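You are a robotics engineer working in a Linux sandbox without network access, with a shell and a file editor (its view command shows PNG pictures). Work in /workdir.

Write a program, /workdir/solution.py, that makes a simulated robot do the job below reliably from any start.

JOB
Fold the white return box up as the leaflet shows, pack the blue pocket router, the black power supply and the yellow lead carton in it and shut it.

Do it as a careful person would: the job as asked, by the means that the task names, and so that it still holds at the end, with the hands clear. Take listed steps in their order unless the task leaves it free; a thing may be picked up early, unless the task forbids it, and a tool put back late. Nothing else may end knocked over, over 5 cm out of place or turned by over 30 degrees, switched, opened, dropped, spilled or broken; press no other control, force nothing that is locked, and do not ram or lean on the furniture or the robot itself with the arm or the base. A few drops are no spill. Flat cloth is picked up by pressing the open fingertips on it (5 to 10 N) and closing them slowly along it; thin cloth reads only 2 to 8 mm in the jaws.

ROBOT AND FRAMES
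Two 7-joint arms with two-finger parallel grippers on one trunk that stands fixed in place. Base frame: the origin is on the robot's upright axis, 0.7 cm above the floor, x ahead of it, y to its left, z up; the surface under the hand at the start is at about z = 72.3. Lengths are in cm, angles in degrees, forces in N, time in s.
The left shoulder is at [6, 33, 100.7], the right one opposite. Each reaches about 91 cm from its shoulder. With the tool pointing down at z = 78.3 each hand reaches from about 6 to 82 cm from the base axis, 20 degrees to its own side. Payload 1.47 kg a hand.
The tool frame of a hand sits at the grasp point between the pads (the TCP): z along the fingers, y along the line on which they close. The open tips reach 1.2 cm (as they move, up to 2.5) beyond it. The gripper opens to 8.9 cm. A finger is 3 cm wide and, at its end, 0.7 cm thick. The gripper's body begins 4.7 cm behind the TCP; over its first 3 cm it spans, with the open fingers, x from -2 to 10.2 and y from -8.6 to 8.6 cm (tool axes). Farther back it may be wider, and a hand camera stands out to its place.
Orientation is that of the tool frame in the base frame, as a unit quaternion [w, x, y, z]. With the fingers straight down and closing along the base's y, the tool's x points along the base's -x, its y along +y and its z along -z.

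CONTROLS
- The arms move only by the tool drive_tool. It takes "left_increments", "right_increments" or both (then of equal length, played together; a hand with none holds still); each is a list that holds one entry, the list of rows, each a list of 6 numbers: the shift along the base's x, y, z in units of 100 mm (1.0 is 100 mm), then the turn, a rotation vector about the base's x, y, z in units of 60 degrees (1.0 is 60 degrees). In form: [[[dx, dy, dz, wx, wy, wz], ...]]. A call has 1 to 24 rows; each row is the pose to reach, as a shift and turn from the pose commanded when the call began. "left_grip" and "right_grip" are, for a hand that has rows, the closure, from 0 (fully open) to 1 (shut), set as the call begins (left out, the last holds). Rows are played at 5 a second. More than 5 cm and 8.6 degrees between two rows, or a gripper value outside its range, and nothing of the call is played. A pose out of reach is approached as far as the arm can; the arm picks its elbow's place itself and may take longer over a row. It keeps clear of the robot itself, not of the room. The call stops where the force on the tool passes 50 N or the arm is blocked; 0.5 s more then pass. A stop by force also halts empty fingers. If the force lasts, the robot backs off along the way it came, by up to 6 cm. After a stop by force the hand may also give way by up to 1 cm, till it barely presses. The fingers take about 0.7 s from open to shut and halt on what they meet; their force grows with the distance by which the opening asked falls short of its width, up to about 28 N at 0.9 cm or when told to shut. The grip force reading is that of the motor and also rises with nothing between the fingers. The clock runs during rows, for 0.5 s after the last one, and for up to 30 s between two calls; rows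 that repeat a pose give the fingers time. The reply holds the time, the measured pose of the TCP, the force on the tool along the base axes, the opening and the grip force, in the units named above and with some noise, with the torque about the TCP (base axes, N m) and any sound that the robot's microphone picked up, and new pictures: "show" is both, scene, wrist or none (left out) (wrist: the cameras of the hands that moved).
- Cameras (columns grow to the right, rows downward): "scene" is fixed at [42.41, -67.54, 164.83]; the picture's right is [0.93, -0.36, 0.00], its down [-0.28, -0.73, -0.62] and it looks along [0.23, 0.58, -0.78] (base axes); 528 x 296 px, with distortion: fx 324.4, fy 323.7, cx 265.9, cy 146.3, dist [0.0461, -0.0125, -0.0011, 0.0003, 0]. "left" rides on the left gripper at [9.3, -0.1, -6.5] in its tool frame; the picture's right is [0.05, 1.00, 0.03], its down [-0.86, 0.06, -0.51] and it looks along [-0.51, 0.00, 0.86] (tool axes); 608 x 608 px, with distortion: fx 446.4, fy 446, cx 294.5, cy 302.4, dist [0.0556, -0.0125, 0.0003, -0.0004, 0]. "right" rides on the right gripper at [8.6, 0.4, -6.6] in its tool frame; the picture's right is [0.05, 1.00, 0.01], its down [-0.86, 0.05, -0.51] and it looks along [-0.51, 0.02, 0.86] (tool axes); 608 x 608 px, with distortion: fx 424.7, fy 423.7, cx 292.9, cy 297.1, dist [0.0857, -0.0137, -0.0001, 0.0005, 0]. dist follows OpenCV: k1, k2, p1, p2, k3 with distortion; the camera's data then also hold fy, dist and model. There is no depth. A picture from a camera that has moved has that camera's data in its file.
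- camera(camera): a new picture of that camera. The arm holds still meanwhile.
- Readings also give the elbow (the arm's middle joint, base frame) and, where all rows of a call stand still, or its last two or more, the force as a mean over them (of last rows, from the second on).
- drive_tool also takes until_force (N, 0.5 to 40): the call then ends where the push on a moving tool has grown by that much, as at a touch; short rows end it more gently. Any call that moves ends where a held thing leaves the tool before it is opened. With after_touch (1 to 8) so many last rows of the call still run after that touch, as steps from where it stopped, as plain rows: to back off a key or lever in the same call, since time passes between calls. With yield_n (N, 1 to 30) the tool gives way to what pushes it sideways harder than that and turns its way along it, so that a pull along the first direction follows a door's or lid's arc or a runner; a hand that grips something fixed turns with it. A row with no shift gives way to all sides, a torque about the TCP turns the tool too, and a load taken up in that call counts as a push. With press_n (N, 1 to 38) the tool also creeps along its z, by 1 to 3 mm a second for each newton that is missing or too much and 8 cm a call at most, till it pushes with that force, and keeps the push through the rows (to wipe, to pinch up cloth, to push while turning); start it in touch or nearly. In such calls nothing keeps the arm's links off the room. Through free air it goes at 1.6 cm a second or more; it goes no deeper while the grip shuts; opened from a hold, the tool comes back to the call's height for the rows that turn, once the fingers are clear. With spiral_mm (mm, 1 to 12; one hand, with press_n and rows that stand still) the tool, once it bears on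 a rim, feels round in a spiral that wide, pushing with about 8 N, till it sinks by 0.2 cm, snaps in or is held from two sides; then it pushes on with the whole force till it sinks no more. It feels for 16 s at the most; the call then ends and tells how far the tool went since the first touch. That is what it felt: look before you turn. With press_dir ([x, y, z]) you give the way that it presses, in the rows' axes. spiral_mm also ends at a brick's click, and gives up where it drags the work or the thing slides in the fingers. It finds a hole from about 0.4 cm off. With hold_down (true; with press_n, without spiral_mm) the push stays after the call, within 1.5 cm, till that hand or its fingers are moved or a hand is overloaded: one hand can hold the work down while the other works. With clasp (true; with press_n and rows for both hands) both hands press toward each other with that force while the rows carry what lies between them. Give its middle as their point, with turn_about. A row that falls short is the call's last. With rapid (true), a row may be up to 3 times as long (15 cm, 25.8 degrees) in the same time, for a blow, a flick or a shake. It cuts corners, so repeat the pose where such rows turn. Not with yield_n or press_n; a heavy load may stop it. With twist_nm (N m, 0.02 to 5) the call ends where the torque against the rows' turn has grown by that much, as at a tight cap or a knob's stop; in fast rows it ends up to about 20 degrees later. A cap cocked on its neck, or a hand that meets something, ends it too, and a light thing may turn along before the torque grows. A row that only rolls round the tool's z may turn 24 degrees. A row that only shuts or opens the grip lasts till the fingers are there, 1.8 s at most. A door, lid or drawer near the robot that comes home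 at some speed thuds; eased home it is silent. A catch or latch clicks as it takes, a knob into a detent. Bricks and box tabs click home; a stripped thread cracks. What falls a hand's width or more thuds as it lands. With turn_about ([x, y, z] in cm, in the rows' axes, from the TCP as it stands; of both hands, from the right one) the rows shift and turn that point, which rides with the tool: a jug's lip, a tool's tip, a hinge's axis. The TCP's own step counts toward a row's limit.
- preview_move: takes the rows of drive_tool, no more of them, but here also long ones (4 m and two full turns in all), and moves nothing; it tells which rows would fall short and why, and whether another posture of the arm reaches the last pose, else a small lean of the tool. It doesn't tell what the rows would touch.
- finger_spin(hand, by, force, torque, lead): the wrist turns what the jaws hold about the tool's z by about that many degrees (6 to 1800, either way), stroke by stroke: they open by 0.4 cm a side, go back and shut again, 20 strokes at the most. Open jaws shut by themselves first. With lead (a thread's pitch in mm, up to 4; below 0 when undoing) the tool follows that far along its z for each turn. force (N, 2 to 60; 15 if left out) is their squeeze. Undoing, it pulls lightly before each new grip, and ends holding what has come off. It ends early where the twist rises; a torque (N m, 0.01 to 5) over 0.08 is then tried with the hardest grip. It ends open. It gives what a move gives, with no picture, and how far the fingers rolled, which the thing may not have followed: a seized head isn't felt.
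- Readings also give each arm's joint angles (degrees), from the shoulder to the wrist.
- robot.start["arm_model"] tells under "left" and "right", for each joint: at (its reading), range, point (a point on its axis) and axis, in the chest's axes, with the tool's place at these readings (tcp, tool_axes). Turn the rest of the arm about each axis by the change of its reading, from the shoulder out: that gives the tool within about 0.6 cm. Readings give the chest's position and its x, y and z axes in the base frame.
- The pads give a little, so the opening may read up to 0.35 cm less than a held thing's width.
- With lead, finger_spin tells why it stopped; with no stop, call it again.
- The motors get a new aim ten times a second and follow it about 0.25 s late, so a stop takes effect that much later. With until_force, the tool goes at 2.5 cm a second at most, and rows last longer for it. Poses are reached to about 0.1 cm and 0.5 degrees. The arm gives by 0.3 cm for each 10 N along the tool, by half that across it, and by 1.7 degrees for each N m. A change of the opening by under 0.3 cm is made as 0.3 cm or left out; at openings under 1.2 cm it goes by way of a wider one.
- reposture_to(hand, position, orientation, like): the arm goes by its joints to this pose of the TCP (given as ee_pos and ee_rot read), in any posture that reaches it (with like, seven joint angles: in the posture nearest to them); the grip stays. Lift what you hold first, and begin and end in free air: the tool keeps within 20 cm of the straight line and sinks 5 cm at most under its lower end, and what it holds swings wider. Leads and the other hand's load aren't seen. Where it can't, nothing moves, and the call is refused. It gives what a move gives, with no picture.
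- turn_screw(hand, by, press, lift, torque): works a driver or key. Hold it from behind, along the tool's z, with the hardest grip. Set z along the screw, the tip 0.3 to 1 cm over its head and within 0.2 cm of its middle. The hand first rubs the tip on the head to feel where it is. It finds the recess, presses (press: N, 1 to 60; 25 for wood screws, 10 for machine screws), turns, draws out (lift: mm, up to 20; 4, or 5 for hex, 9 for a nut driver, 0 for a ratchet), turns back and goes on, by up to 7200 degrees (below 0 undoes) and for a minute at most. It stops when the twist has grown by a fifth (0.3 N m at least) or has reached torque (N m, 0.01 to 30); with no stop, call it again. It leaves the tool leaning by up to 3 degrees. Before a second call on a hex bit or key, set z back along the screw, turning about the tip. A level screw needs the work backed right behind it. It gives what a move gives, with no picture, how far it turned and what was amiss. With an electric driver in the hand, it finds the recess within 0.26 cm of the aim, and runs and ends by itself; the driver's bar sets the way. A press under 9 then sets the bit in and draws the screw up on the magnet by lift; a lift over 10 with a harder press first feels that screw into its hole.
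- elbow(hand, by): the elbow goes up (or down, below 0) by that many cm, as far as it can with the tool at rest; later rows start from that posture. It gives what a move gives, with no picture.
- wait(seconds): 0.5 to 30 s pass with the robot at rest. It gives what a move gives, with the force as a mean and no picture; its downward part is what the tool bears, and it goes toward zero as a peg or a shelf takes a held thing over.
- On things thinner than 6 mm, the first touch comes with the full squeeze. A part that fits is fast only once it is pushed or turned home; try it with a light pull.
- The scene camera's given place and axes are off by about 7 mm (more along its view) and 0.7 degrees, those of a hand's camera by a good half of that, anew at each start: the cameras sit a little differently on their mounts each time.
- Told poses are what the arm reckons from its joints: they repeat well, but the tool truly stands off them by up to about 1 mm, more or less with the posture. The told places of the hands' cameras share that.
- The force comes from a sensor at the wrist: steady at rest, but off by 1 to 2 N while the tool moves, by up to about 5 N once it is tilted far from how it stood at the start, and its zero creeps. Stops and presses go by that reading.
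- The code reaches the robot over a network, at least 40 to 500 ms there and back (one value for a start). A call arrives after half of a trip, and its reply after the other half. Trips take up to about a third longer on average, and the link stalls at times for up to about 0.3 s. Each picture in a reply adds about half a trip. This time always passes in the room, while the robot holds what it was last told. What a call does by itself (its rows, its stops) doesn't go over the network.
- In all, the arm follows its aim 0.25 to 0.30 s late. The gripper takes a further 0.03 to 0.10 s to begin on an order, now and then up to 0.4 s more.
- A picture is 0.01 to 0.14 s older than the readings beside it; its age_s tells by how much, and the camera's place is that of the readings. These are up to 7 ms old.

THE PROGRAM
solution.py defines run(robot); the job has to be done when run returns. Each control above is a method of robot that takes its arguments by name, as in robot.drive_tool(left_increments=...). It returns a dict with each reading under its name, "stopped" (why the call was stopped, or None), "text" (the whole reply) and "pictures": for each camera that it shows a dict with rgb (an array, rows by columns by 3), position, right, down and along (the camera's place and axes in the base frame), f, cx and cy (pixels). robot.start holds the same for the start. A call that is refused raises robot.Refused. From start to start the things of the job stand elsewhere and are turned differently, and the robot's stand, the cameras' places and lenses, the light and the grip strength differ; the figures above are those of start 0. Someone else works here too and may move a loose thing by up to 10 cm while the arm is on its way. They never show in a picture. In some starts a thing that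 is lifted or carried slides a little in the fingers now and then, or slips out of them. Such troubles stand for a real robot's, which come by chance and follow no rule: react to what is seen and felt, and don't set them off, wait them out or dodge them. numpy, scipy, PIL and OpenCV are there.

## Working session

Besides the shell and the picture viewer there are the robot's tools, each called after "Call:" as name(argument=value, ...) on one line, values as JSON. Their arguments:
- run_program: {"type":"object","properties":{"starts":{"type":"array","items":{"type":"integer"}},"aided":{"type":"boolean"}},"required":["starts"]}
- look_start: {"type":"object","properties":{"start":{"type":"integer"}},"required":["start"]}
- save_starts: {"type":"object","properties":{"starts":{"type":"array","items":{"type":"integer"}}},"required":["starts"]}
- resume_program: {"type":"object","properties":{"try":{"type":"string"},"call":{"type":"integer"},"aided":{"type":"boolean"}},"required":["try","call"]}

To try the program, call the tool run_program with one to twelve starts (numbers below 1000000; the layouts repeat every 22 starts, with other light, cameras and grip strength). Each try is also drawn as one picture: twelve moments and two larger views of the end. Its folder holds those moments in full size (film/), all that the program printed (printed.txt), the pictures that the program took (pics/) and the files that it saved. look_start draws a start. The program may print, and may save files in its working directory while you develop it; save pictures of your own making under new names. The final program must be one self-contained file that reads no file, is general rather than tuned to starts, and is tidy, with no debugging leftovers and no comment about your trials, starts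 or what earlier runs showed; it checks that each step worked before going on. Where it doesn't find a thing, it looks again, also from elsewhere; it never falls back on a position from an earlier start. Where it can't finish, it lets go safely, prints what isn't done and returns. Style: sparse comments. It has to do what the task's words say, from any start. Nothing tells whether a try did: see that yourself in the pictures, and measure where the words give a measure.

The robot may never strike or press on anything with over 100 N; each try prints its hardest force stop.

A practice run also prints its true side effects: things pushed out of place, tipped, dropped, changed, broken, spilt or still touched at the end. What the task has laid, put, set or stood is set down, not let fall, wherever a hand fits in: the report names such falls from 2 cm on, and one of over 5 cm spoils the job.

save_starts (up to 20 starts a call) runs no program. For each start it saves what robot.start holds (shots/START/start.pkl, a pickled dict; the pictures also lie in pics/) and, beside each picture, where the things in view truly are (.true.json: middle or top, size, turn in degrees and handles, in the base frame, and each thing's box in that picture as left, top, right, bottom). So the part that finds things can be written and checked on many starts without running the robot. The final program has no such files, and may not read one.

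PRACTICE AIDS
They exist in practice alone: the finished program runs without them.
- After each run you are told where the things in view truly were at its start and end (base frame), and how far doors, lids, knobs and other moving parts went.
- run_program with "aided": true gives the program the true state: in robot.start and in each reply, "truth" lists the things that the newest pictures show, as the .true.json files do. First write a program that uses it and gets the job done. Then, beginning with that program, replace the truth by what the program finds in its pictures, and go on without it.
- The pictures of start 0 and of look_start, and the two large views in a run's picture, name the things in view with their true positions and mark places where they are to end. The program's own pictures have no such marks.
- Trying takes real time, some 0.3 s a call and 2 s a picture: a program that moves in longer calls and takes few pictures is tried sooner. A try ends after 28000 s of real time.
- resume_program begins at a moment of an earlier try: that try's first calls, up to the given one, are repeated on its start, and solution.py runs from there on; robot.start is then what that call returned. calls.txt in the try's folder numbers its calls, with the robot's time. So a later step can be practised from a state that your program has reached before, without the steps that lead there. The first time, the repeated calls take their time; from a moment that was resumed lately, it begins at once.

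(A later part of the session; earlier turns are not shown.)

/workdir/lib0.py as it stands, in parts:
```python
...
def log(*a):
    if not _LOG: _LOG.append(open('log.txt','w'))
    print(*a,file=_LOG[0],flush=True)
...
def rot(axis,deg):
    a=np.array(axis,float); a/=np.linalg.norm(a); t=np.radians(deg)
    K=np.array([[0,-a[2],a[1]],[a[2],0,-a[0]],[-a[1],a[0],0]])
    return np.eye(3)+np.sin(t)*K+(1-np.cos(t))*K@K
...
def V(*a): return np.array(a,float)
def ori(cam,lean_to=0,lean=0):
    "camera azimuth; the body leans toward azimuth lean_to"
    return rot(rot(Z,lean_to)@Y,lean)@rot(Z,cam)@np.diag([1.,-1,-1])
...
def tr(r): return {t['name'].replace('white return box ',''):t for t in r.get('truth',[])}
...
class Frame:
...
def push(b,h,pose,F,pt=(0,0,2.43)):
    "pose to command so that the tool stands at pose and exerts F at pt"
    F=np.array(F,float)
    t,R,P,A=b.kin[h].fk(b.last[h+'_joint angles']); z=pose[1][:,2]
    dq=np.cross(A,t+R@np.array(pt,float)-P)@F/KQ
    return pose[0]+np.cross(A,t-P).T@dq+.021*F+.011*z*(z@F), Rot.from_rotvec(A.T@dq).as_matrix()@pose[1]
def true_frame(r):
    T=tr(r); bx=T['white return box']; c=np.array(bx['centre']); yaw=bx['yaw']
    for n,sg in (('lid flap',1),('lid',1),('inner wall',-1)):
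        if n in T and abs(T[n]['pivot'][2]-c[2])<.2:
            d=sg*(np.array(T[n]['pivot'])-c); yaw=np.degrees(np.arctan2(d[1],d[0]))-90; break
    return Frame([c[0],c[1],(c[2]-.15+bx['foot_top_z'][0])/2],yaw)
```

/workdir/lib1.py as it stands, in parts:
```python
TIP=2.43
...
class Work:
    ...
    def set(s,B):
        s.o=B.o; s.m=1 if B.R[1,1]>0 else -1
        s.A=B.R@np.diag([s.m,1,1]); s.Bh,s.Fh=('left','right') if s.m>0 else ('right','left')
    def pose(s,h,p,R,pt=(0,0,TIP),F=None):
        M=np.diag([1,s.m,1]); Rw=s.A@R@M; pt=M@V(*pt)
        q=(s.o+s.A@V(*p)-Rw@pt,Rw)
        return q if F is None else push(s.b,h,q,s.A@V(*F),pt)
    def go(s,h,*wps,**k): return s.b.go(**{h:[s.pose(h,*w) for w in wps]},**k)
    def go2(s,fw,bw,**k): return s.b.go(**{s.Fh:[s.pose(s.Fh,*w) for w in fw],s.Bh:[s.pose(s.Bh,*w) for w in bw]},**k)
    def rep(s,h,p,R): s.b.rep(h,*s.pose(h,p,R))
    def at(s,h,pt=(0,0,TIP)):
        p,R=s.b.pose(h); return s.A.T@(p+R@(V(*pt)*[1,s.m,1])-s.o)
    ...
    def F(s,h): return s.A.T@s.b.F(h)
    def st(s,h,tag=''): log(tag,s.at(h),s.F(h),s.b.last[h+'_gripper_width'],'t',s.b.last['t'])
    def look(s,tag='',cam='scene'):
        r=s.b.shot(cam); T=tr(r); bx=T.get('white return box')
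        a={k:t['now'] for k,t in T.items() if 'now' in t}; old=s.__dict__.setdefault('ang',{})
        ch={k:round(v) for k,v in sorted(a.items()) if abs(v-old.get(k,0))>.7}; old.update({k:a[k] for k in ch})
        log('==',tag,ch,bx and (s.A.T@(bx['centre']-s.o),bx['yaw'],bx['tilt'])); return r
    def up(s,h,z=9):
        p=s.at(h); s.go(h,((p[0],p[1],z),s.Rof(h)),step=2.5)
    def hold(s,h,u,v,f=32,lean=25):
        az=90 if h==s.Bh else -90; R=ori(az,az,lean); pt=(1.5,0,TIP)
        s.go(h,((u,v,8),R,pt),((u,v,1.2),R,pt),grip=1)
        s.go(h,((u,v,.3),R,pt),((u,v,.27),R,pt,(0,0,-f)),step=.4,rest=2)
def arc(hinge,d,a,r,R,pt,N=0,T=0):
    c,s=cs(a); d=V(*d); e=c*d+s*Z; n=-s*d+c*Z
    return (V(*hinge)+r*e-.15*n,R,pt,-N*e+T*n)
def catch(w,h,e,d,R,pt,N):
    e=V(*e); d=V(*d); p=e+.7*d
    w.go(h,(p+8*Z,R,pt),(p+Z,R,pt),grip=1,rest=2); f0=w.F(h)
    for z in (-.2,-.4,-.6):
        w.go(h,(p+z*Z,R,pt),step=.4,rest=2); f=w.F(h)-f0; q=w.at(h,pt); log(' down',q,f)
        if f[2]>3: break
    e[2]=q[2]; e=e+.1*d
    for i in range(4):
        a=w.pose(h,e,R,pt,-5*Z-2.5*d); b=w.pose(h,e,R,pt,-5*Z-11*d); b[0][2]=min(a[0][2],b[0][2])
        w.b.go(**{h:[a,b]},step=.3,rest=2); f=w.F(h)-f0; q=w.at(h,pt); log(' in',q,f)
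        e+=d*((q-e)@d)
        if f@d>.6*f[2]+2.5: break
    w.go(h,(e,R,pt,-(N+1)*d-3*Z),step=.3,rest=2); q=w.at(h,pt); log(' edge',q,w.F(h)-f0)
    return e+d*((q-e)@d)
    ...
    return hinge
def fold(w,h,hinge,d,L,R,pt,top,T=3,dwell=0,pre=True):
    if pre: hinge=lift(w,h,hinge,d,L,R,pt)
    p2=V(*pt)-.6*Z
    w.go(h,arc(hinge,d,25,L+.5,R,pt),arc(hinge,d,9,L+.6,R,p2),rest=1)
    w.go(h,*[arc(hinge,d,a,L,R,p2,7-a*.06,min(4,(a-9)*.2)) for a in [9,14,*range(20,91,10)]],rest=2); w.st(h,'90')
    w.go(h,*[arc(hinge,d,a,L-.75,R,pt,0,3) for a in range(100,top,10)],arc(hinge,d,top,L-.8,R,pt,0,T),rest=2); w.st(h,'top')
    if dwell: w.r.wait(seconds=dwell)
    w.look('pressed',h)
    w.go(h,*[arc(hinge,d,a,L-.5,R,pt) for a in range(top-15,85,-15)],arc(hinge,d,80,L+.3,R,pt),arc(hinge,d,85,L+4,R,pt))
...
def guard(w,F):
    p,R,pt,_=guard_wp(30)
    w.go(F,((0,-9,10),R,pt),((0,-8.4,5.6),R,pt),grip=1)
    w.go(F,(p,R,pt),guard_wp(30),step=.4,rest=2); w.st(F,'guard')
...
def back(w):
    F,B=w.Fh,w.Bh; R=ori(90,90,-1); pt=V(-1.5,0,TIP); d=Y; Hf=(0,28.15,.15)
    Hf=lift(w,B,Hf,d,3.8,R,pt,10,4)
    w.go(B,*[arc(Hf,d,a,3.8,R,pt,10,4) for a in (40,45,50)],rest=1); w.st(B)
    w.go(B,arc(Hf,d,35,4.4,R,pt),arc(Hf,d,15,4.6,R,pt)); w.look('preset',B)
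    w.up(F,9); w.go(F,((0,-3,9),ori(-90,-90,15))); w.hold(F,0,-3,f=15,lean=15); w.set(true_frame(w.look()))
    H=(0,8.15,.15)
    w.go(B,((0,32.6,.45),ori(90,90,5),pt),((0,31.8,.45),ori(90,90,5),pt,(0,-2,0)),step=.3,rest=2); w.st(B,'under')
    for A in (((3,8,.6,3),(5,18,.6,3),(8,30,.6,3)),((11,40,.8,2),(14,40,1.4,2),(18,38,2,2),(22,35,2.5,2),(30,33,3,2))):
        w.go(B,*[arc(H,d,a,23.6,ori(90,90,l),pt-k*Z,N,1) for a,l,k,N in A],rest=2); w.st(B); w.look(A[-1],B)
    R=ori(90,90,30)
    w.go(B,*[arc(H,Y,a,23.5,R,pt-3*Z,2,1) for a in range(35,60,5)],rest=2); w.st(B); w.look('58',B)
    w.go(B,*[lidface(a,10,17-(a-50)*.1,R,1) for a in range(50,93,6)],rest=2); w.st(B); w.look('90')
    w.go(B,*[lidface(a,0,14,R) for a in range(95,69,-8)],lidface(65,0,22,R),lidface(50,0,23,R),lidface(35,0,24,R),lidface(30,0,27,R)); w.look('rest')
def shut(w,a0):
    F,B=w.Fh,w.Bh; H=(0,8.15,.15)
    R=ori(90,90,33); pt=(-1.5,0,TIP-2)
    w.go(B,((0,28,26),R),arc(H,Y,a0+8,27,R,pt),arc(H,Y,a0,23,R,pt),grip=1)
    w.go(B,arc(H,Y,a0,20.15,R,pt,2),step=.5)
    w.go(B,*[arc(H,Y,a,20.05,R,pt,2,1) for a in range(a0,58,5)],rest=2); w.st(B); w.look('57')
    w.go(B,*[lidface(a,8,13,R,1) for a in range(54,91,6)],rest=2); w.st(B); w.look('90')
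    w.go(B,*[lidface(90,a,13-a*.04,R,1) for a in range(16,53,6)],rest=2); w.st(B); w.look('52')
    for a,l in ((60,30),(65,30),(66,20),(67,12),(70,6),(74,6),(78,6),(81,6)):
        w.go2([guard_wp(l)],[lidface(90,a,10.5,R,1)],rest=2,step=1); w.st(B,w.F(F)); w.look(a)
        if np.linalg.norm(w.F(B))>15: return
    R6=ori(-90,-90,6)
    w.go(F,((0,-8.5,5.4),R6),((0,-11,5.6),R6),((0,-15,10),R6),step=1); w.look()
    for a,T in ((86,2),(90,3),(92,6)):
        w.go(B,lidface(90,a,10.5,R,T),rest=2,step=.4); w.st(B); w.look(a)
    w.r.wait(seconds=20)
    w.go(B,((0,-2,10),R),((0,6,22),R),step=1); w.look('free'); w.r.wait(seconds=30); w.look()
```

```bash
cd /workdir
python3 - <<'E'
s=open('lib1.py').read()
a=s.index('    def hold('); b=s.index('def arc(')
s=s[:a]+'''    def hold(s,h,u,v,f=32,lean=25,z0=8):
        az=90 if h==s.Bh else -90; R=ori(az,az,lean); pt=(1.5,0,TIP)
        s.go(h,((u,v,z0),R,pt),((u,v,1.2),R,pt),grip=1,step=2.5)
        s.go(h,((u,v,.3),R,pt),((u,v,.27),R,pt,(0,0,-f)),step=.4,rest=2)
        s.held=h,s.pose(h,(u,v,.27),R,pt),f
    def gh(s,h,*wps,**k):
        g,q,f=s.held
        hs=[push(s.b,g,q,-f*Z-(.7*s.A@(V(*w[3])*[1,1,0]) if len(w)>3 else 0),(1.5,0,TIP)) for w in wps]
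        return s.b.go(**{h:[s.pose(h,*w) for w in wps],g:hs},**k)
    def release(s,z=9):
        g,q,f=s.held; s.b.go(**{g:q},step=.5); s.b.go(**{g:(q[0]+z*Z,q[1])},step=2.5)
'''+s[b:]
a=s.index('def catch('); b=s.index('def fold(')
s=s[:a]+'''def catch(w,h,e,d,R,pt):
    e=V(*e); d=V(*d); p=e+.7*d
    w.go(h,(p+8*Z,R,pt),(p+Z,R,pt),grip=1,rest=2); f0=w.F(h)
    for z in (-.2,-.4,-.6):
        w.go(h,(p+z*Z,R,pt),step=.4,rest=2); f=w.F(h)-f0; q=w.at(h,pt); log(' down',q,f)
        if f[2]>3 or q[2]<-.25: break
    table=f[2]>3; e[2]=q[2]; e=e+.1*d
    for i in range(4):
        a=w.pose(h,e,R,pt,(-2*Z-d)*table); b=w.pose(h,e,R,pt,-2*Z*table-6*d); b[0][2]=min(a[0][2],b[0][2])
        w.b.go(**{h:[a,b]},step=.3,rest=2); f=w.F(h)-f0; q=w.at(h,pt); log(' in',q,f)
        e+=d*((q-e)@d)
        if f@d>.55*f[2]+2: break
    w.go(h,(e,R,pt,-6*d-7*Z*table),step=.3,rest=2); q=w.at(h,pt); log(' edge',q,w.F(h)-f0)
    return e+d*((q-e)@d)
def lift(w,h,hinge,d,L,R,pt,N=19,top=35):
    e=V(*hinge)*[1,1,0]+L*V(*d); d=V(*d)
    hinge=V(*hinge)+catch(w,h,e,d,R,pt)-e
    w.gh(h,*[arc(hinge,d,a,L,R,pt,min(N,9+a*.7),6*min(1,a/17)) for a in (0,2,4,6,9,12,15,*range(20,top+1,5))],rest=2); w.st(h,w.F(w.held[0])); w.look('lift',h)
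    w.gh(h,arc(hinge,d,top-15,L,R,pt,8),arc(hinge,d,top-18,L+.5,R,pt),step=.4)
    return hinge*[1,1,0]+.15*Z
'''+s[b:]
s=s.replace("w.go(h,arc(hinge,d,25,L+.5,R,pt),arc(hinge,d,9,L+.6,R,p2),rest=1)","w.go(h,arc(hinge,d,9,L+.6,R,p2),rest=1)")
a=s.index("    Hf=lift(w,B"); b=s.index("    H=(0,8.15,.15)\n    w.go(B,((0,32.6")
s=s[:a]+'''    Hf=lift(w,B,Hf,d,3.8,R,pt,top=45); w.go(B,arc(Hf,d,15,4.6,R,pt)); w.look('preset',B)
    w.release(); w.go(F,((0,-3,9),ori(-90,-90,15))); w.hold(F,0,-3,f=15,lean=15); w.set(true_frame(w.look()))
'''+s[b:]
open('lib1.py','w').write(s)
E
cat > exp.py <<'E'
def lid_frame(w):
    T=tr(w.look()); T.update(tr(w.look('',w.Bh))); d=np.array(T['lid flap']['pivot'])-T['back wall']['pivot']; yaw=np.degrees(np.arctan2(d[1],d[0]))-90
    o=np.array(T['lid']['centre'])-20.5*rot(Z,yaw)@Y; o[2]=72.78; w.set(Frame(o,yaw)); log(o,yaw)
def run(robot):
    w=Work(robot,Frame([54.5,-10.0,72.78],1)); F,B=w.Fh,w.Bh; w.held=F,w.b.pose(F),32
    back(w)
    w.go(B,((0,34,22),ori(90))); w.release(14); R=ori(-90,-90,20); pt=(1.5,0,TIP)
    w.go(F,((0,8,17),R,pt),((-3,18,14),R,pt)); w.look('above'); w.go(F,((-3,18,1),R,pt),step=1); w.look('rocked')
    w.hold(F,-3,18,10,20,1.2); w.go(F,((-5.3,18,.27),R,pt,(-3.5,0,-10)),step=.5); w.go(F,((-5.3,18,1.2),R,pt)); lid_frame(w)
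    w.go(B,((5,28,12),ori(90)))
    for s in (1,-1):
        w.hold(F,-3*s,18,32,20,1.2); lid_frame(w)
        fold(w,B,(s*9.7,22,.15),(s,0,0),3.9,rot(Y,-s)@ori(90),(0,-s*.47,TIP),172,5); w.look('wing'); w.go(B,((0,31,10),ori(90))); w.release(1)
    w.hold(F,0,17,32,20,1.2); lid_frame(w)
    w.go(B,((0,34,8),ori(90))); fold(w,B,(0,28.15,.15),(0,1,0),3.8,ori(90,90,1),(-1.5,0,TIP),125,4,pre=False); w.look('flap')
    w.go(B,((0,35,24),ori(90))); w.release(2); w.go(F,((0,12,18),R,pt),step=1.5); w.look('free')
    R=ori(-90); w.go(F,((0,3,20),R)); w.go(F,((0,3,1),R),step=1); w.go(F,((0,3,.3),R,(0,0,TIP),(0,0,-3))); w.up(F,10); w.set(true_frame(w.look('back'))); log(w.o,w.A)
E
cat lib0.py am.py lib1.py exp.py > solution.py
```

```text
(no output)
```

Call:
resume_program(try="035_start7", call=114, aided=true)

```text
start 7: the program ran to its end; ended at 434 s after 101 calls; force stops 0; side effects: none; picture: runs/039_start7/film.png
truly, at the start (base frame, cm): white return box middle [55.1, -11.3, 72.9], turned 3.0 degrees; blue pocket router middle [51.0, -36.8, 73.8], turned 72.0 degrees; white return box inside top [55.1, -11.1, 73.1], turned 3.0 degrees; black power supply middle [58.2, 32.3, 73.9], turned -36.0 degrees; yellow lead carton middle [66.0, -35.7, 73.9], turned 14.0 degrees; white return box left lid wing middle [42.6, 8.9, 72.9], turned to 0.0 degrees (shut 90.0, open 0.0); white return box lid middle [54.1, 9.2, 72.9], turned to 0.0 degrees (shut 90.0, open 0.0); white return box left back ear middle [42.1, -1.5, 72.9], turned to 0.0 degrees (shut 90.0, open 0.0); white return box back wall middle [54.6, -0.8, 72.9], turned to -0.0 degrees (shut 90.0, open 0.0); white return box lid flap middle [53.6, 18.7, 72.9], turned to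 0.0 degrees (shut 90.0, open 0.0); white return box left side middle [42.6, -12.0, 72.9], turned to 0.0 degrees (shut 90.0, open 0.0); white return box right lid wing middle [65.6, 10.1, 72.9], turned to 0.0 degrees (shut 90.0, open 0.0); white return box right back ear middle [67.1, -0.2, 72.9], turned to 0.0 degrees (shut 90.0, open 0.0); white return box left front ear middle [43.2, -22.7, 72.9], turned to -0.0 degrees (shut 90.0, open 0.0); white return box inner wall middle [55.9, -27.1, 72.9], turned to 0.0 degrees (shut 90.0, open 0.0); white return box wall top middle [55.8, -24.5, 72.9], turned to -0.0 degrees (shut 90.0, open 0.0)
truly, at the end (base frame, cm): white return box middle [54.6, -10.1, 72.9], turned 0.0 degrees; blue pocket router middle [51.0, -36.8, 73.8], turned 72.0 degrees; white return box inside top [54.6, -9.9, 73.1], turned 0.0 degrees; black power supply middle [58.2, 32.3, 73.9], turned -36.0 degrees; yellow lead carton middle [66.0, -35.7, 73.9], turned 14.0 degrees; white return box back wall middle [54.6, 0.2, 74.0], turned to 27.1 degrees (shut 90.0, open 0.0); white return box left back ear middle [47.0, -1.9, 75.3], turned to 83.4 degrees (shut 90.0, open 0.0); white return box right back ear middle [62.1, -2.0, 75.3], turned to 83.6 degrees (shut 90.0, open 0.0); white return box wall top middle [54.5, -17.9, 77.6], turned to 92.2 degrees (shut 90.0, open 0.0); white return box left side middle [44.4, -10.1, 75.3], turned to 89.6 degrees (shut 90.0, open 0.0); white return box right side middle [64.7, -10.1, 75.3], turned to 89.7 degrees (shut 90.0, open 0.0); white return box inner wall middle [54.5, -17.5, 75.3], turned to 86.9 degrees (shut 90.0, open 0.0); white return box front wall middle [54.5, -18.3, 75.3], turned to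 89.4 degrees (shut 90.0, open 0.0); white return box lid middle [54.6, 9.0, 78.8], turned to 1.6 degrees (shut 90.0, open 0.0); white return box lid flap middle [54.6, 15.5, 84.3], turned to 67.4 degrees (shut 90.0, open 0.0); white return box right lid wing middle [64.2, 8.4, 80.5], turned to 93.6 degrees (shut 90.0, open 0.0)
truly, parts that move: white return box left lid wing turns from 90 (shut) to 0 (open) degrees: 0 at the start, 0 to 167.5 on the way, 90.4 at the end; white return box lid turns from 90 (shut) to 0 (open) degrees: 0 at the start, 0 to 15.2 on the way, 1.6 at the end; white return box left back ear turns from 90 (shut) to 0 (open) degrees: 0 at the start, 0 to 89.5 on the way, 83.4 at the end; white return box back wall turns from 90 (shut) to 0 (open) degrees: -0 at the start, -0 to 88.5 on the way, 27.1 at the end; white return box lid flap turns from 90 (shut) to 0 (open) degrees: 0 at the start, 0 to 128 on the way, 67.4 at the end; white return box left side turns from 90 (shut) to 0 (open) degrees: 0 at the start, 0 to 90 on the way, 89.6 at the end; white return box right lid wing turns from 90 (shut) to 0 (open) degrees: 0 at the start, 0 to 172 on the way, 93.6 at the end; white return box right back ear turns from 90 (shut) to 0 (open) degrees: 0 at the start, 0 to 84.6 on the way, 83.6 at the end
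```

```bash
cd /workdir && ./L
```

```text
runs/039_start7
 down [-0.01 32.62 0.02] [-2.75 1.1 7.47]
 in [ 0.04 32.06 0.01] [-0.92 6.52 6.64]
 edge [ 0.04 32.06 0.02] [0.31 6.22 9.11]
[ 0.06 -12.55 31.98] [ 0.01 32.57 2.68] [ 0.13 18.47 9.04] 0.0 t 262.9
== lift {fr wall: 89, L bk ear: 84, L side: 90, lid flap: 43, R bk ear: 84, R side: 90, wall top: 92} (([0. , 0. , 0.22]), 1.0, 0)
== preset {lid flap: 20} (([0. , 0. , 0.22]), 1.0, 0)
== {} (([0. , 0. , 0.12]), 1.0, 0)
under [-0.02 33.25 0.2 ] [ 0.03 2.8 -0.06] 0.0 t 281.1
 [-0.01 32.24 1.95] [-0.1 0.17 -0.78] 0.0 t 283.4
== (8, 30, 0.6, 3) {bk wall: 3, inner wall: 87, lid: 3, lid flap: 23} (([0. , 0. , 0.12]), 1.0, 0)
 [-0.1 28.12 8.35] [-0.1 0.78 -0.89] 0.0 t 286.4
== (30, 33, 3, 2) {bk wall: 15, lid: 14, lid flap: 24} (([0. , 0. , 0.12]), 1.0, 0)
 [-0.12 21.45 15.76] [-0.24 0.96 -0.37] 0.0 t 289.2
== 58 {bk wall: 43, L bk ear: 86, lid flap: 21} (([0. , 0. , 0.12]), 1.0, 0)
 [-0.09 6.48 17.51] [-0.15 0.6 -0.17] 0.0 t 292.6
== 90 {bk wall: 88, L bk ear: 90, lid: 15, lid flap: 20} (([0. , 0. , 0.12]), 1.0, 0)
== rest {bk wall: 33, L bk ear: 84, lid: 4} (([0. , 0. , 0.12]), 1.0, 0)
== above {R bk ear: 85} (([0. , 0. , 0.12]), 1.0, 0)
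== rocked {bk wall: 30} (([0.02, 1.1 , 4.22]), 1.0, 30)
== {lid: 1} (([-0.09, 0.8 , 3.52]), 1.0, 24)
== {} (([-0.09, 0.7 , 3.52]), 1.0, 24)
[ 54.31 -10. 72.78] 0.5758175932449774
== {L bk ear: 84} (([0.11, 1.1 , 4.32]), 1.0, 30)
== {} (([0.11, 1.1 , 4.32]), 1.0, 30)
[54.4 -9.9 72.78] 0.5729386976834832
 down [14.3 21.99 0. ] [-1.59 0.86 3.86]
 in [13.68 22.06 -0. ] [4.95 0.81 3.96]
 edge [13.66 22.06 -0.01] [5.79 1.01 9.05]
[-13.21 -0.11 31.6 ] [13.33 22.04 2.06] [18.34 -0.1 5.19] 0.0 t 338.1
== lift {R lid wing: 33} (([0. , 1. , 4.32]), 1.0, 30)
90 [10.34 22.06 3.47] [ 4.03 -0.39 3.8 ] 0.0 t 345.5
top [ 7.11 22.07 0.66] [ 1.15 -0.15 5.4 ] 0.0 t 348.6
== pressed {R lid wing: 172} (([0. , 1. , 4.32]), 1.0, 30)
== wing {R lid wing: 94} (([0. , 1. , 4.32]), 1.0, 30)
== {bk wall: 29} (([0. , 1. , 4.22]), 1.0, 29)
== {} (([0. , 1. , 4.22]), 1.0, 29)
[54.4 -9.9 72.78] 0.5729386976834832
 down [-14.33 22.03 0.02] [-1.77 2.69 7.68]
 in [-13.75 22. 0.02] [-9.25 1.51 9.39]
 edge [-13.75 21.99 0.02] [-8.1 0.24 10.14]
 ! {stopped: stopped in row 13 (R hand): the arm was blocked; the commanded pose is now the measured one, t: 377.1}
[12.12 -0.46 32.46] [-13.33 21.99 2.16] [-16.91 -0.51 5. ] 0.0 t 377.1
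== lift {L lid wing: 12, R bk ear: 84} (([0.1 , 0.9 , 4.12]), 0.0, 29)
90 [-10.44 21.92 3.49] [-4.47 -0.91 1.47] 0.0 t 385.6
top [-7.08 21.95 0.88] [ 1.32 -0.96 4.32] 0.0 t 388.7
== pressed {L lid wing: 168} (([0.1 , 0.9 , 4.12]), 0.0, 29)
== wing {L lid wing: 90} (([0.1 , 0.9 , 4.12]), 0.0, 29)
== {} (([0.1 , 0.9 , 4.22]), 0.0, 29)
== {} (([0.1 , 0.9 , 4.22]), 0.0, 29)
[ 54.5 -10. 72.78] -0.2864765102770832
90 [-0.16 29.72 3.15] [-1.2 3.37 -1.3 ] 0.0 t 409.0
top [-0.16 27.96 2.57] [-1.08 2.86 2.32] 0.0 t 411.1
== pressed {lid flap: 128} (([-0. , 1. , 4.22]), 0.0, 29)
== flap {lid flap: 68} (([-0. , 1. , 4.22]), 0.0, 29)
== free {bk wall: 27, lid: 2} (([ 0. , -0.1 , 0.12]), 0.0, 0)
== bk {} (([ 0.1 , -0.1 , 0.12]), 0.0, 0)
[ 54.6 -10.1 72.78] [[1. 0. 0.]
 [0. 1. 0.]
 [0. 0. 1.]]
215 433.2 s camera
```

```bash
cd /workdir
cp exp.py exp_z.py && cat > exp.py <<'E'
def run(robot):
    w=Work(robot,Frame([54.6,-10.1,72.78],0)); F,B=w.Fh,w.Bh
    q=w.pose(F,(3,18,.27),ori(-90,-90,20),(1.5,0,TIP))
    for f in ((0,0,-32),(13,0,-32),(-13,0,-32)): log(f,push(w.b,F,q,f)[0]-q[0])
    w.set(true_frame(w.look())); guard(w,F); shut(w,28)
E
sed -i 's/w.go(B,((0,28,26),R),arc(H,Y,a0+8,27,R,pt)/w.go(B,((0,35,24),R),arc(H,Y,a0,27,R,pt)/' lib1.py
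cat lib0.py am.py lib1.py exp.py > solution.py
```

```text
(no output)
```

Call:
resume_program(try="039_start7", call=215, aided=true)

```text
start 7: the program ran to its end; ended at 541 s after 40 calls; force stops 0; side effects: none; picture: runs/040_start7/film.png
truly, at the start (base frame, cm): white return box middle [55.1, -11.3, 72.9], turned 3.0 degrees; blue pocket router middle [51.0, -36.8, 73.8], turned 72.0 degrees; white return box inside top [55.1, -11.1, 73.1], turned 3.0 degrees; black power supply middle [58.2, 32.3, 73.9], turned -36.0 degrees; yellow lead carton middle [66.0, -35.7, 73.9], turned 14.0 degrees; white return box left lid wing middle [42.6, 8.9, 72.9], turned to 0.0 degrees (shut 90.0, open 0.0); white return box lid middle [54.1, 9.2, 72.9], turned to 0.0 degrees (shut 90.0, open 0.0); white return box left back ear middle [42.1, -1.5, 72.9], turned to 0.0 degrees (shut 90.0, open 0.0); white return box back wall middle [54.6, -0.8, 72.9], turned to -0.0 degrees (shut 90.0, open 0.0); white return box lid flap middle [53.6, 18.7, 72.9], turned to 0.0 degrees (shut 90.0, open 0.0); white return box left side middle [42.6, -12.0, 72.9], turned to 0.0 degrees (shut 90.0, open 0.0); white return box right lid wing middle [65.6, 10.1, 72.9], turned to 0.0 degrees (shut 90.0, open 0.0); white return box right back ear middle [67.1, -0.2, 72.9], turned to 0.0 degrees (shut 90.0, open 0.0); white return box left front ear middle [43.2, -22.7, 72.9], turned to -0.0 degrees (shut 90.0, open 0.0); white return box inner wall middle [55.9, -27.1, 72.9], turned to 0.0 degrees (shut 90.0, open 0.0); white return box wall top middle [55.8, -24.5, 72.9], turned to -0.0 degrees (shut 90.0, open 0.0)
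truly, at the end (base frame, cm): white return box middle [54.5, -10.0, 72.9], turned 0.0 degrees; blue pocket router middle [51.0, -36.8, 73.8], turned 72.0 degrees; black power supply middle [58.2, 32.3, 73.9], turned -36.0 degrees; yellow lead carton middle [66.0, -35.7, 73.9], turned 14.0 degrees; white return box wall top middle [54.5, -17.9, 77.6], turned to 92.2 degrees (shut 90.0, open 0.0); white return box front wall middle [54.5, -18.2, 75.3], turned to 89.4 degrees (shut 90.0, open 0.0); white return box inner wall middle [54.5, -17.5, 75.3], turned to 87.0 degrees (shut 90.0, open 0.0); white return box lid flap middle [54.5, -17.1, 75.1], turned to 85.1 degrees (shut 90.0, open 0.0); white return box left front ear middle [47.2, -17.9, 75.3], turned to 89.6 degrees (shut 90.0, open 0.0); white return box lid middle [54.5, -9.4, 77.3], turned to 94.6 degrees (shut 90.0, open 0.0); white return box right lid wing middle [64.1, -9.6, 75.5], turned to 93.6 degrees (shut 90.0, open 0.0); white return box right side middle [64.7, -10.1, 75.3], turned to 89.6 degrees (shut 90.0, open 0.0); white return box left side middle [44.3, -10.0, 75.3], turned to 89.6 degrees (shut 90.0, open 0.0); white return box left lid wing middle [44.8, -9.6, 75.5], turned to 90.3 degrees (shut 90.0, open 0.0); white return box back wall middle [54.5, -1.8, 75.3], turned to 87.9 degrees (shut 90.0, open 0.0); white return box left back ear middle [47.0, -2.2, 75.3], turned to 89.4 degrees (shut 90.0, open 0.0)
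truly, parts that move: white return box left lid wing turns from 90 (shut) to 0 (open) degrees: 0 at the start, 0 to 167.5 on the way, 90.3 at the end; white return box lid turns from 90 (shut) to 0 (open) degrees: 0 at the start, 0 to 94.6 on the way, 94.6 at the end; white return box left back ear turns from 90 (shut) to 0 (open) degrees: 0 at the start, 0 to 90 on the way, 89.4 at the end; white return box back wall turns from 90 (shut) to 0 (open) degrees: -0 at the start, -0 to 90.5 on the way, 87.9 at the end; white return box lid flap turns from 90 (shut) to 0 (open) degrees: 0 at the start, 0 to 128 on the way, 85.1 at the end; white return box left side turns from 90 (shut) to 0 (open) degrees: 0 at the start, 0 to 90 on the way, 89.6 at the end; white return box right lid wing turns from 90 (shut) to 0 (open) degrees: 0 at the start, 0 to 172 on the way, 93.6 at the end; white return box right back ear turns from 90 (shut) to 0 (open) degrees: 0 at the start, 0 to 89.5 on the way, 86.5 at the end
```

```bash
cd /workdir && ./L
```

```text
runs/040_start7
(0, 0, -32) [-0.86 -0.36 -2.46]
(13, 0, -32) [-0.04 -0.55 -2.08]
(-13, 0, -32) [-1.69 -0.17 -2.84]
== {bk wall: 27, fr wall: 89, inner wall: 87, L bk ear: 83, L fr ear: 90, L side: 90, lid: 2, lid flap: 67, R bk ear: 84, R side: 90, wall top: 92} (([0. , 0. , 0.12]), 0.0, 0)
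guard [ 0.01 -8.38 4.77] [ 0.73 -2.88 18.83] 0.0 t 438.7
 [-0.18 20.44 13.63] [ 0.17 -0.1 -0.34] 0.0 t 447.4
== 57 {bk wall: 49, fr wall: 90, L lid wing: 90, lid: 6, R bk ear: 86, R lid wing: 94} (([0. , 0. , 0.12]), 0.0, 0)
 [-0.12 7.64 17.99] [ 0.26 0.51 -0.14] 0.0 t 450.7
== 90 {bk wall: 87, L bk ear: 89, lid: 12} (([0. , 0. , 0.22]), 0.0, 0)
 [-0.14 -0.23 11.82] [-0.39 0.65 0.52] 0.0 t 454.7
== 52 {bk wall: 90, lid: 51} (([0. , 0. , 0.22]), 0.0, 0)
[ 0.96 -2.84 18.72] [-0.16 -0.79 10.31] [0.44 0.07 1.39] 0.0 t 457.0
== 60 {lid: 59} (([0. , 0. , 0.12]), 0.0, 0)
[ 0.88 -2.89 18.74] [-0.14 -1.15 9.59] [0.64 0.17 0.53] 0.0 t 459.0
== 65 {lid: 64} (([0. , 0. , 0.12]), 0.0, 0)
[ 0.99 -3.93 17.31] [-0.14 -1.12 9.71] [-2.79 4.68 5.37] 0.0 t 461.2
== 66 {fr wall: 89, lid: 64, lid flap: 74} (([0. , 0. , 0.12]), 0.0, 0)
[ 0.33 -3.5 19.26] [-0.15 -1.21 9.51] [-0.73 2.59 3.58] 0.0 t 463.4
== 67 {lid: 65, lid flap: 89} (([0. , 0. , 0.12]), 0.0, 0)
[ 0.74 -2.87 19.71] [-0.13 -1.43 9.01] [-0.33 2.05 2.28] 0.0 t 465.4
== 70 {lid: 69, lid flap: 98} (([0. , 0. , 0.12]), 0.0, 0)
[ 1.26 -2.7 20.26] [-0.12 -1.65 8.42] [-0.08 1.92 2.28] 0.0 t 467.5
== 74 {lid: 73, lid flap: 101} (([0. , 0. , 0.12]), 0.0, 0)
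[ 1.28 -2.71 20.28] [-0.13 -1.89 7.74] [0.28 1.61 1.98] 0.0 t 469.5
== 78 {lid: 77} (([0. , 0. , 0.12]), 0.0, 0)
[ 1.36 -2.73 20.25] [-0.18 -1.98 7.29] [0.36 1.67 2.91] 0.0 t 471.5
== 81 {lid: 80} (([0. , 0. , 0.12]), 0.0, 0)
== {bk wall: 88, lid: 83, lid flap: 93} (([-0.1 , 0. , 0.12]), 0.0, 0)
 [-0.17 -2.23 6.31] [0.47 0.46 0.72] 0.0 t 477.6
== 86 {lid: 89, lid flap: 90} (([-0.1 , 0. , 0.12]), 0.0, 0)
 [-0.24 -2.28 5.57] [0.67 0.27 0.59] 0.0 t 479.9
== 90 {lid: 94, lid flap: 86} (([-0.1 , 0. , 0.12]), 0.0, 0)
 [-0.19 -2.3 5.39] [-2.1 1.29 5.83] 0.0 t 482.1
== 92 {lid: 94, lid flap: 85} (([-0.1 , 0. , 0.12]), 0.0, 0)
== free {} (([-0.1 , 0.1 , 0.12]), 0.0, 0)
== {} (([-0.1 , 0.1 , 0.12]), 0.0, 0)
255 540.5 s camera
```

```bash
cd /workdir
cat > exp.py <<'E'
def run(robot):
    w=Work(robot,true_frame(robot.start)); F,B=w.Fh,w.Bh
    w.rep(B,(0,22,22),ori(90,90,5)); w.rep(F,(0,-8,22),ori(-90))
    for lean,f in ((0,4),(0,10),(20,10)):
        R=ori(-90,-90,lean); pt=(1.5,0,TIP)
        w.hold(F,0,0,f,lean,3); w.st(F)
        for u in (-1,-2):
            w.go(F,((u,0,.27),R,pt,(-.35*f,0,-f)),step=.5,rest=2); w.st(F)
        w.up(F,2); w.set(true_frame(w.look()))
    R1,R2=ori(-90),ori(90); pt=(0,0,TIP)
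    for f in (5,10):
        w.go2([((0,-10,3),R1),((0,-10,.3),R1),((0,-10,.27),R1,pt,(0,0,-f))],[((0,25,3),R2),((0,25,.3),R2),((0,25,.27),R2,pt,(0,0,-f))],step=1,rest=2,grip=1)
        for a in (-4,-8):
            Q=rot(Z,a); c=V(0,7.5,.27)
            w.go2([(c-17.5*Q@Y,Q@R1,pt,(-.35*f,0,-f))],[(c+17.5*Q@Y,Q@R2,pt,(.35*f,0,-f))],step=.5,rest=2); w.st(F); w.st(B)
        w.up(F,3); w.up(B,3); w.set(true_frame(w.look()))
E
cat lib0.py am.py lib1.py exp.py > solution.py
```

```text
(no output)
```

Call:
run_program(starts=[3], aided=true)

```text
start 3: the program ran to its end; ended at 56 s after 33 calls; force stops 0; side effects: none; picture: runs/041_start3/film.png
truly, at the start (base frame, cm): white return box middle [62.9, -12.5, 73.0], turned 8.0 degrees; blue pocket router middle [71.6, 35.0, 73.9], turned -134.0 degrees; white return box inside top [62.9, -12.3, 73.1], turned 8.0 degrees; black power supply middle [59.9, -48.6, 73.9], turned 55.0 degrees; yellow lead carton middle [61.0, -36.1, 73.9], turned -91.0 degrees; white return box left lid wing middle [48.5, 6.5, 73.0], turned to 0.0 degrees (shut 90.0, open 0.0); white return box lid flap middle [58.5, 17.3, 73.0], turned to 0.0 degrees (shut 90.0, open 0.0); white return box lid middle [59.9, 7.8, 73.0], turned to 0.0 degrees (shut 90.0, open 0.0); white return box left back ear middle [49.0, -3.9, 73.0], turned to 0.0 degrees (shut 90.0, open 0.0); white return box back wall middle [61.4, -2.1, 73.0], turned to -0.0 degrees (shut 90.0, open 0.0); white return box right lid wing middle [71.3, 9.8, 73.0], turned to 0.0 degrees (shut 90.0, open 0.0); white return box left front ear middle [52.1, -24.9, 73.0], turned to -0.0 degrees (shut 90.0, open 0.0); white return box left side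 middle [50.5, -14.3, 73.0], turned to 0.0 degrees (shut 90.0, open 0.0); white return box right back ear middle [73.7, -0.3, 73.0], turned to 0.0 degrees (shut 90.0, open 0.0); white return box inner wall middle [65.2, -28.2, 73.0], turned to 0.0 degrees (shut 90.0, open 0.0); white return box wall top middle [64.8, -25.5, 73.0], turned to -0.0 degrees (shut 90.0, open 0.0)
truly, at the end (base frame, cm): white return box middle [56.9, -13.2, 73.0], turned -4.0 degrees; blue pocket router middle [71.6, 35.0, 73.9], turned -134.0 degrees; white return box inside top [56.9, -13.1, 73.1], turned -4.0 degrees; yellow lead carton middle [61.0, -36.1, 73.9], turned -91.0 degrees; white return box front wall middle [56.1, -23.7, 73.0], turned to 0.0 degrees (shut 90.0, open 0.0); white return box wall top middle [55.9, -26.4, 73.0], turned to 0.1 degrees (shut 90.0, open 0.0); white return box lid middle [58.4, 7.3, 73.0], turned to 0.0 degrees (shut 90.0, open 0.0); white return box lid flap middle [59.1, 16.8, 73.0], turned to 0.0 degrees (shut 90.0, open 0.0); white return box inner wall middle [55.7, -29.0, 73.0], turned to -0.0 degrees (shut 90.0, open 0.0); white return box left front ear middle [43.6, -23.0, 73.0], turned to 0.0 degrees (shut 90.0, open 0.0); white return box right lid wing middle [69.9, 6.7, 73.0], turned to 0.0 degrees (shut 90.0, open 0.0); white return box left lid wing middle [46.9, 8.4, 73.0], turned to 0.1 degrees (shut 90.0, open 0.0); white return box right front ear middle [68.6, -24.8, 73.0], turned to 0.0 degrees (shut 90.0, open 0.0); white return box back wall middle [57.6, -2.7, 73.0], turned to -0.0 degrees (shut 90.0, open 0.0); white return box left side middle [44.4, -12.3, 73.0], turned to 0.0 degrees (shut 90.0, open 0.0); white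 return box right side middle [69.4, -14.1, 73.0], turned to 0.0 degrees (shut 90.0, open 0.0)
truly, parts that move: white return box left lid wing turns from 90 (shut) to 0 (open) degrees: 0 at the start, 0 to 0.1 on the way, 0.1 at the end; white return box lid flap turns from 90 (shut) to 0 (open) degrees: 0 at the start, 0 to 0 on the way, 0 at the end; white return box lid turns from 90 (shut) to 0 (open) degrees: 0 at the start, 0 to 0 on the way, 0 at the end; white return box left back ear turns from 90 (shut) to 0 (open) degrees: 0 at the start, 0 to 0 on the way, 0 at the end; white return box back wall turns from 90 (shut) to 0 (open) degrees: -0 at the start, -0.1 to -0 on the way, -0 at the end; white return box right lid wing turns from 90 (shut) to 0 (open) degrees: 0 at the start, 0 to 0 on the way, 0 at the end; white return box left front ear turns from 90 (shut) to 0 (open) degrees: -0 at the start, -0 to -0 on the way, 0 at the end; white return box left side turns from 90 (shut) to 0 (open) degrees: 0 at the start, 0 to 0 on the way, 0 at the end
```

```bash
cd /workdir && ./L
```

```text
runs/041_start3
rep L [ 22.11 20.37 -0.01 90.28 4.69 66.87 118.7 ] 4.227486452702978e-05 [24.8, 20.5, -3.2, 90.2, 5.9, 67.1, 118.1] [-0. 0.02 -0.02] {t: 6.1}
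rep R [12.22 24.32 -0. 83.85 0.01 71.84 93.86] 0.00014420292422767832 [13.6, 24.4, -1.7, 83.7, 0.7, 71.9, 93.3] [ 0.03 0.04 -0.02] {t: 11.5}
 [0.01 1.46 0.3 ] [0.71 0.01 4.4 ] 0.0 t 16.1
 [-1.06 1.45 0.28] [ 1.37 -0.38 4.75] 0.0 t 17.7
 [-2.07 1.44 0.3 ] [ 1.67 -0.66 4.86] 0.0 t 19.4
== {} (([-1.51, 0.02, 0.18]), 8.0, 0)
 [-0.04 1.44 0.31] [ 0.23 -0.5 10.77] 0.0 t 23.9
 [-1.02 1.41 0.32] [ 4.07 -0.12 10.37] 0.0 t 25.5
 [-2.01 1.4 0.29] [ 3.76 -0.11 10.58] 0.0 t 27.2
== {} (([-1.81, 0.04, 0.18]), 7.0, 0)
 [-0.09 1.36 0.77] [-1. -0.54 10.26] 0.0 t 32.1
 [-1. 1.33 0.76] [ 3.84 -0.29 10.76] 0.0 t 33.8
 [-2. 1.34 0.77] [ 4.13 -0.26 10.46] 0.0 t 35.4
== {} (([-1.61, 0. , 0.18]), 7.0, 0)
 [-1.26 -9.97 0.31] [ 2.31 -0.22 4.92] 0.0 t 44.6
 [ 1.15 24.97 0.27] [-2.54 0.47 5.83] 0.0 t 44.6
 [-2.51 -9.91 0.31] [2.64 0.16 5.02] 0.0 t 46.3
 [ 2.32 24.84 0.3 ] [-3.18 0.9 6.22] 0.0 t 46.3
== {} (([-0.51, -0.04, 0.18]), 1.0, 0)
 [ -1.24 -10.02 0.27] [ 4.63 -0.74 9.58] 0.0 t 52.5
 [ 1.12 24.91 0.26] [-5.45 0.95 10.99] 0.0 t 52.5
 [-2.43 -9.95 0.29] [ 4.68 -0.72 9.63] 0.0 t 54.1
 [ 2.32 24.81 0.27] [-5.41 0.12 10.46] 0.0 t 54.1
== {} (([-0.6 , 0.01, 0.18]), -4.0, 0)
33 56.4 s camera
```

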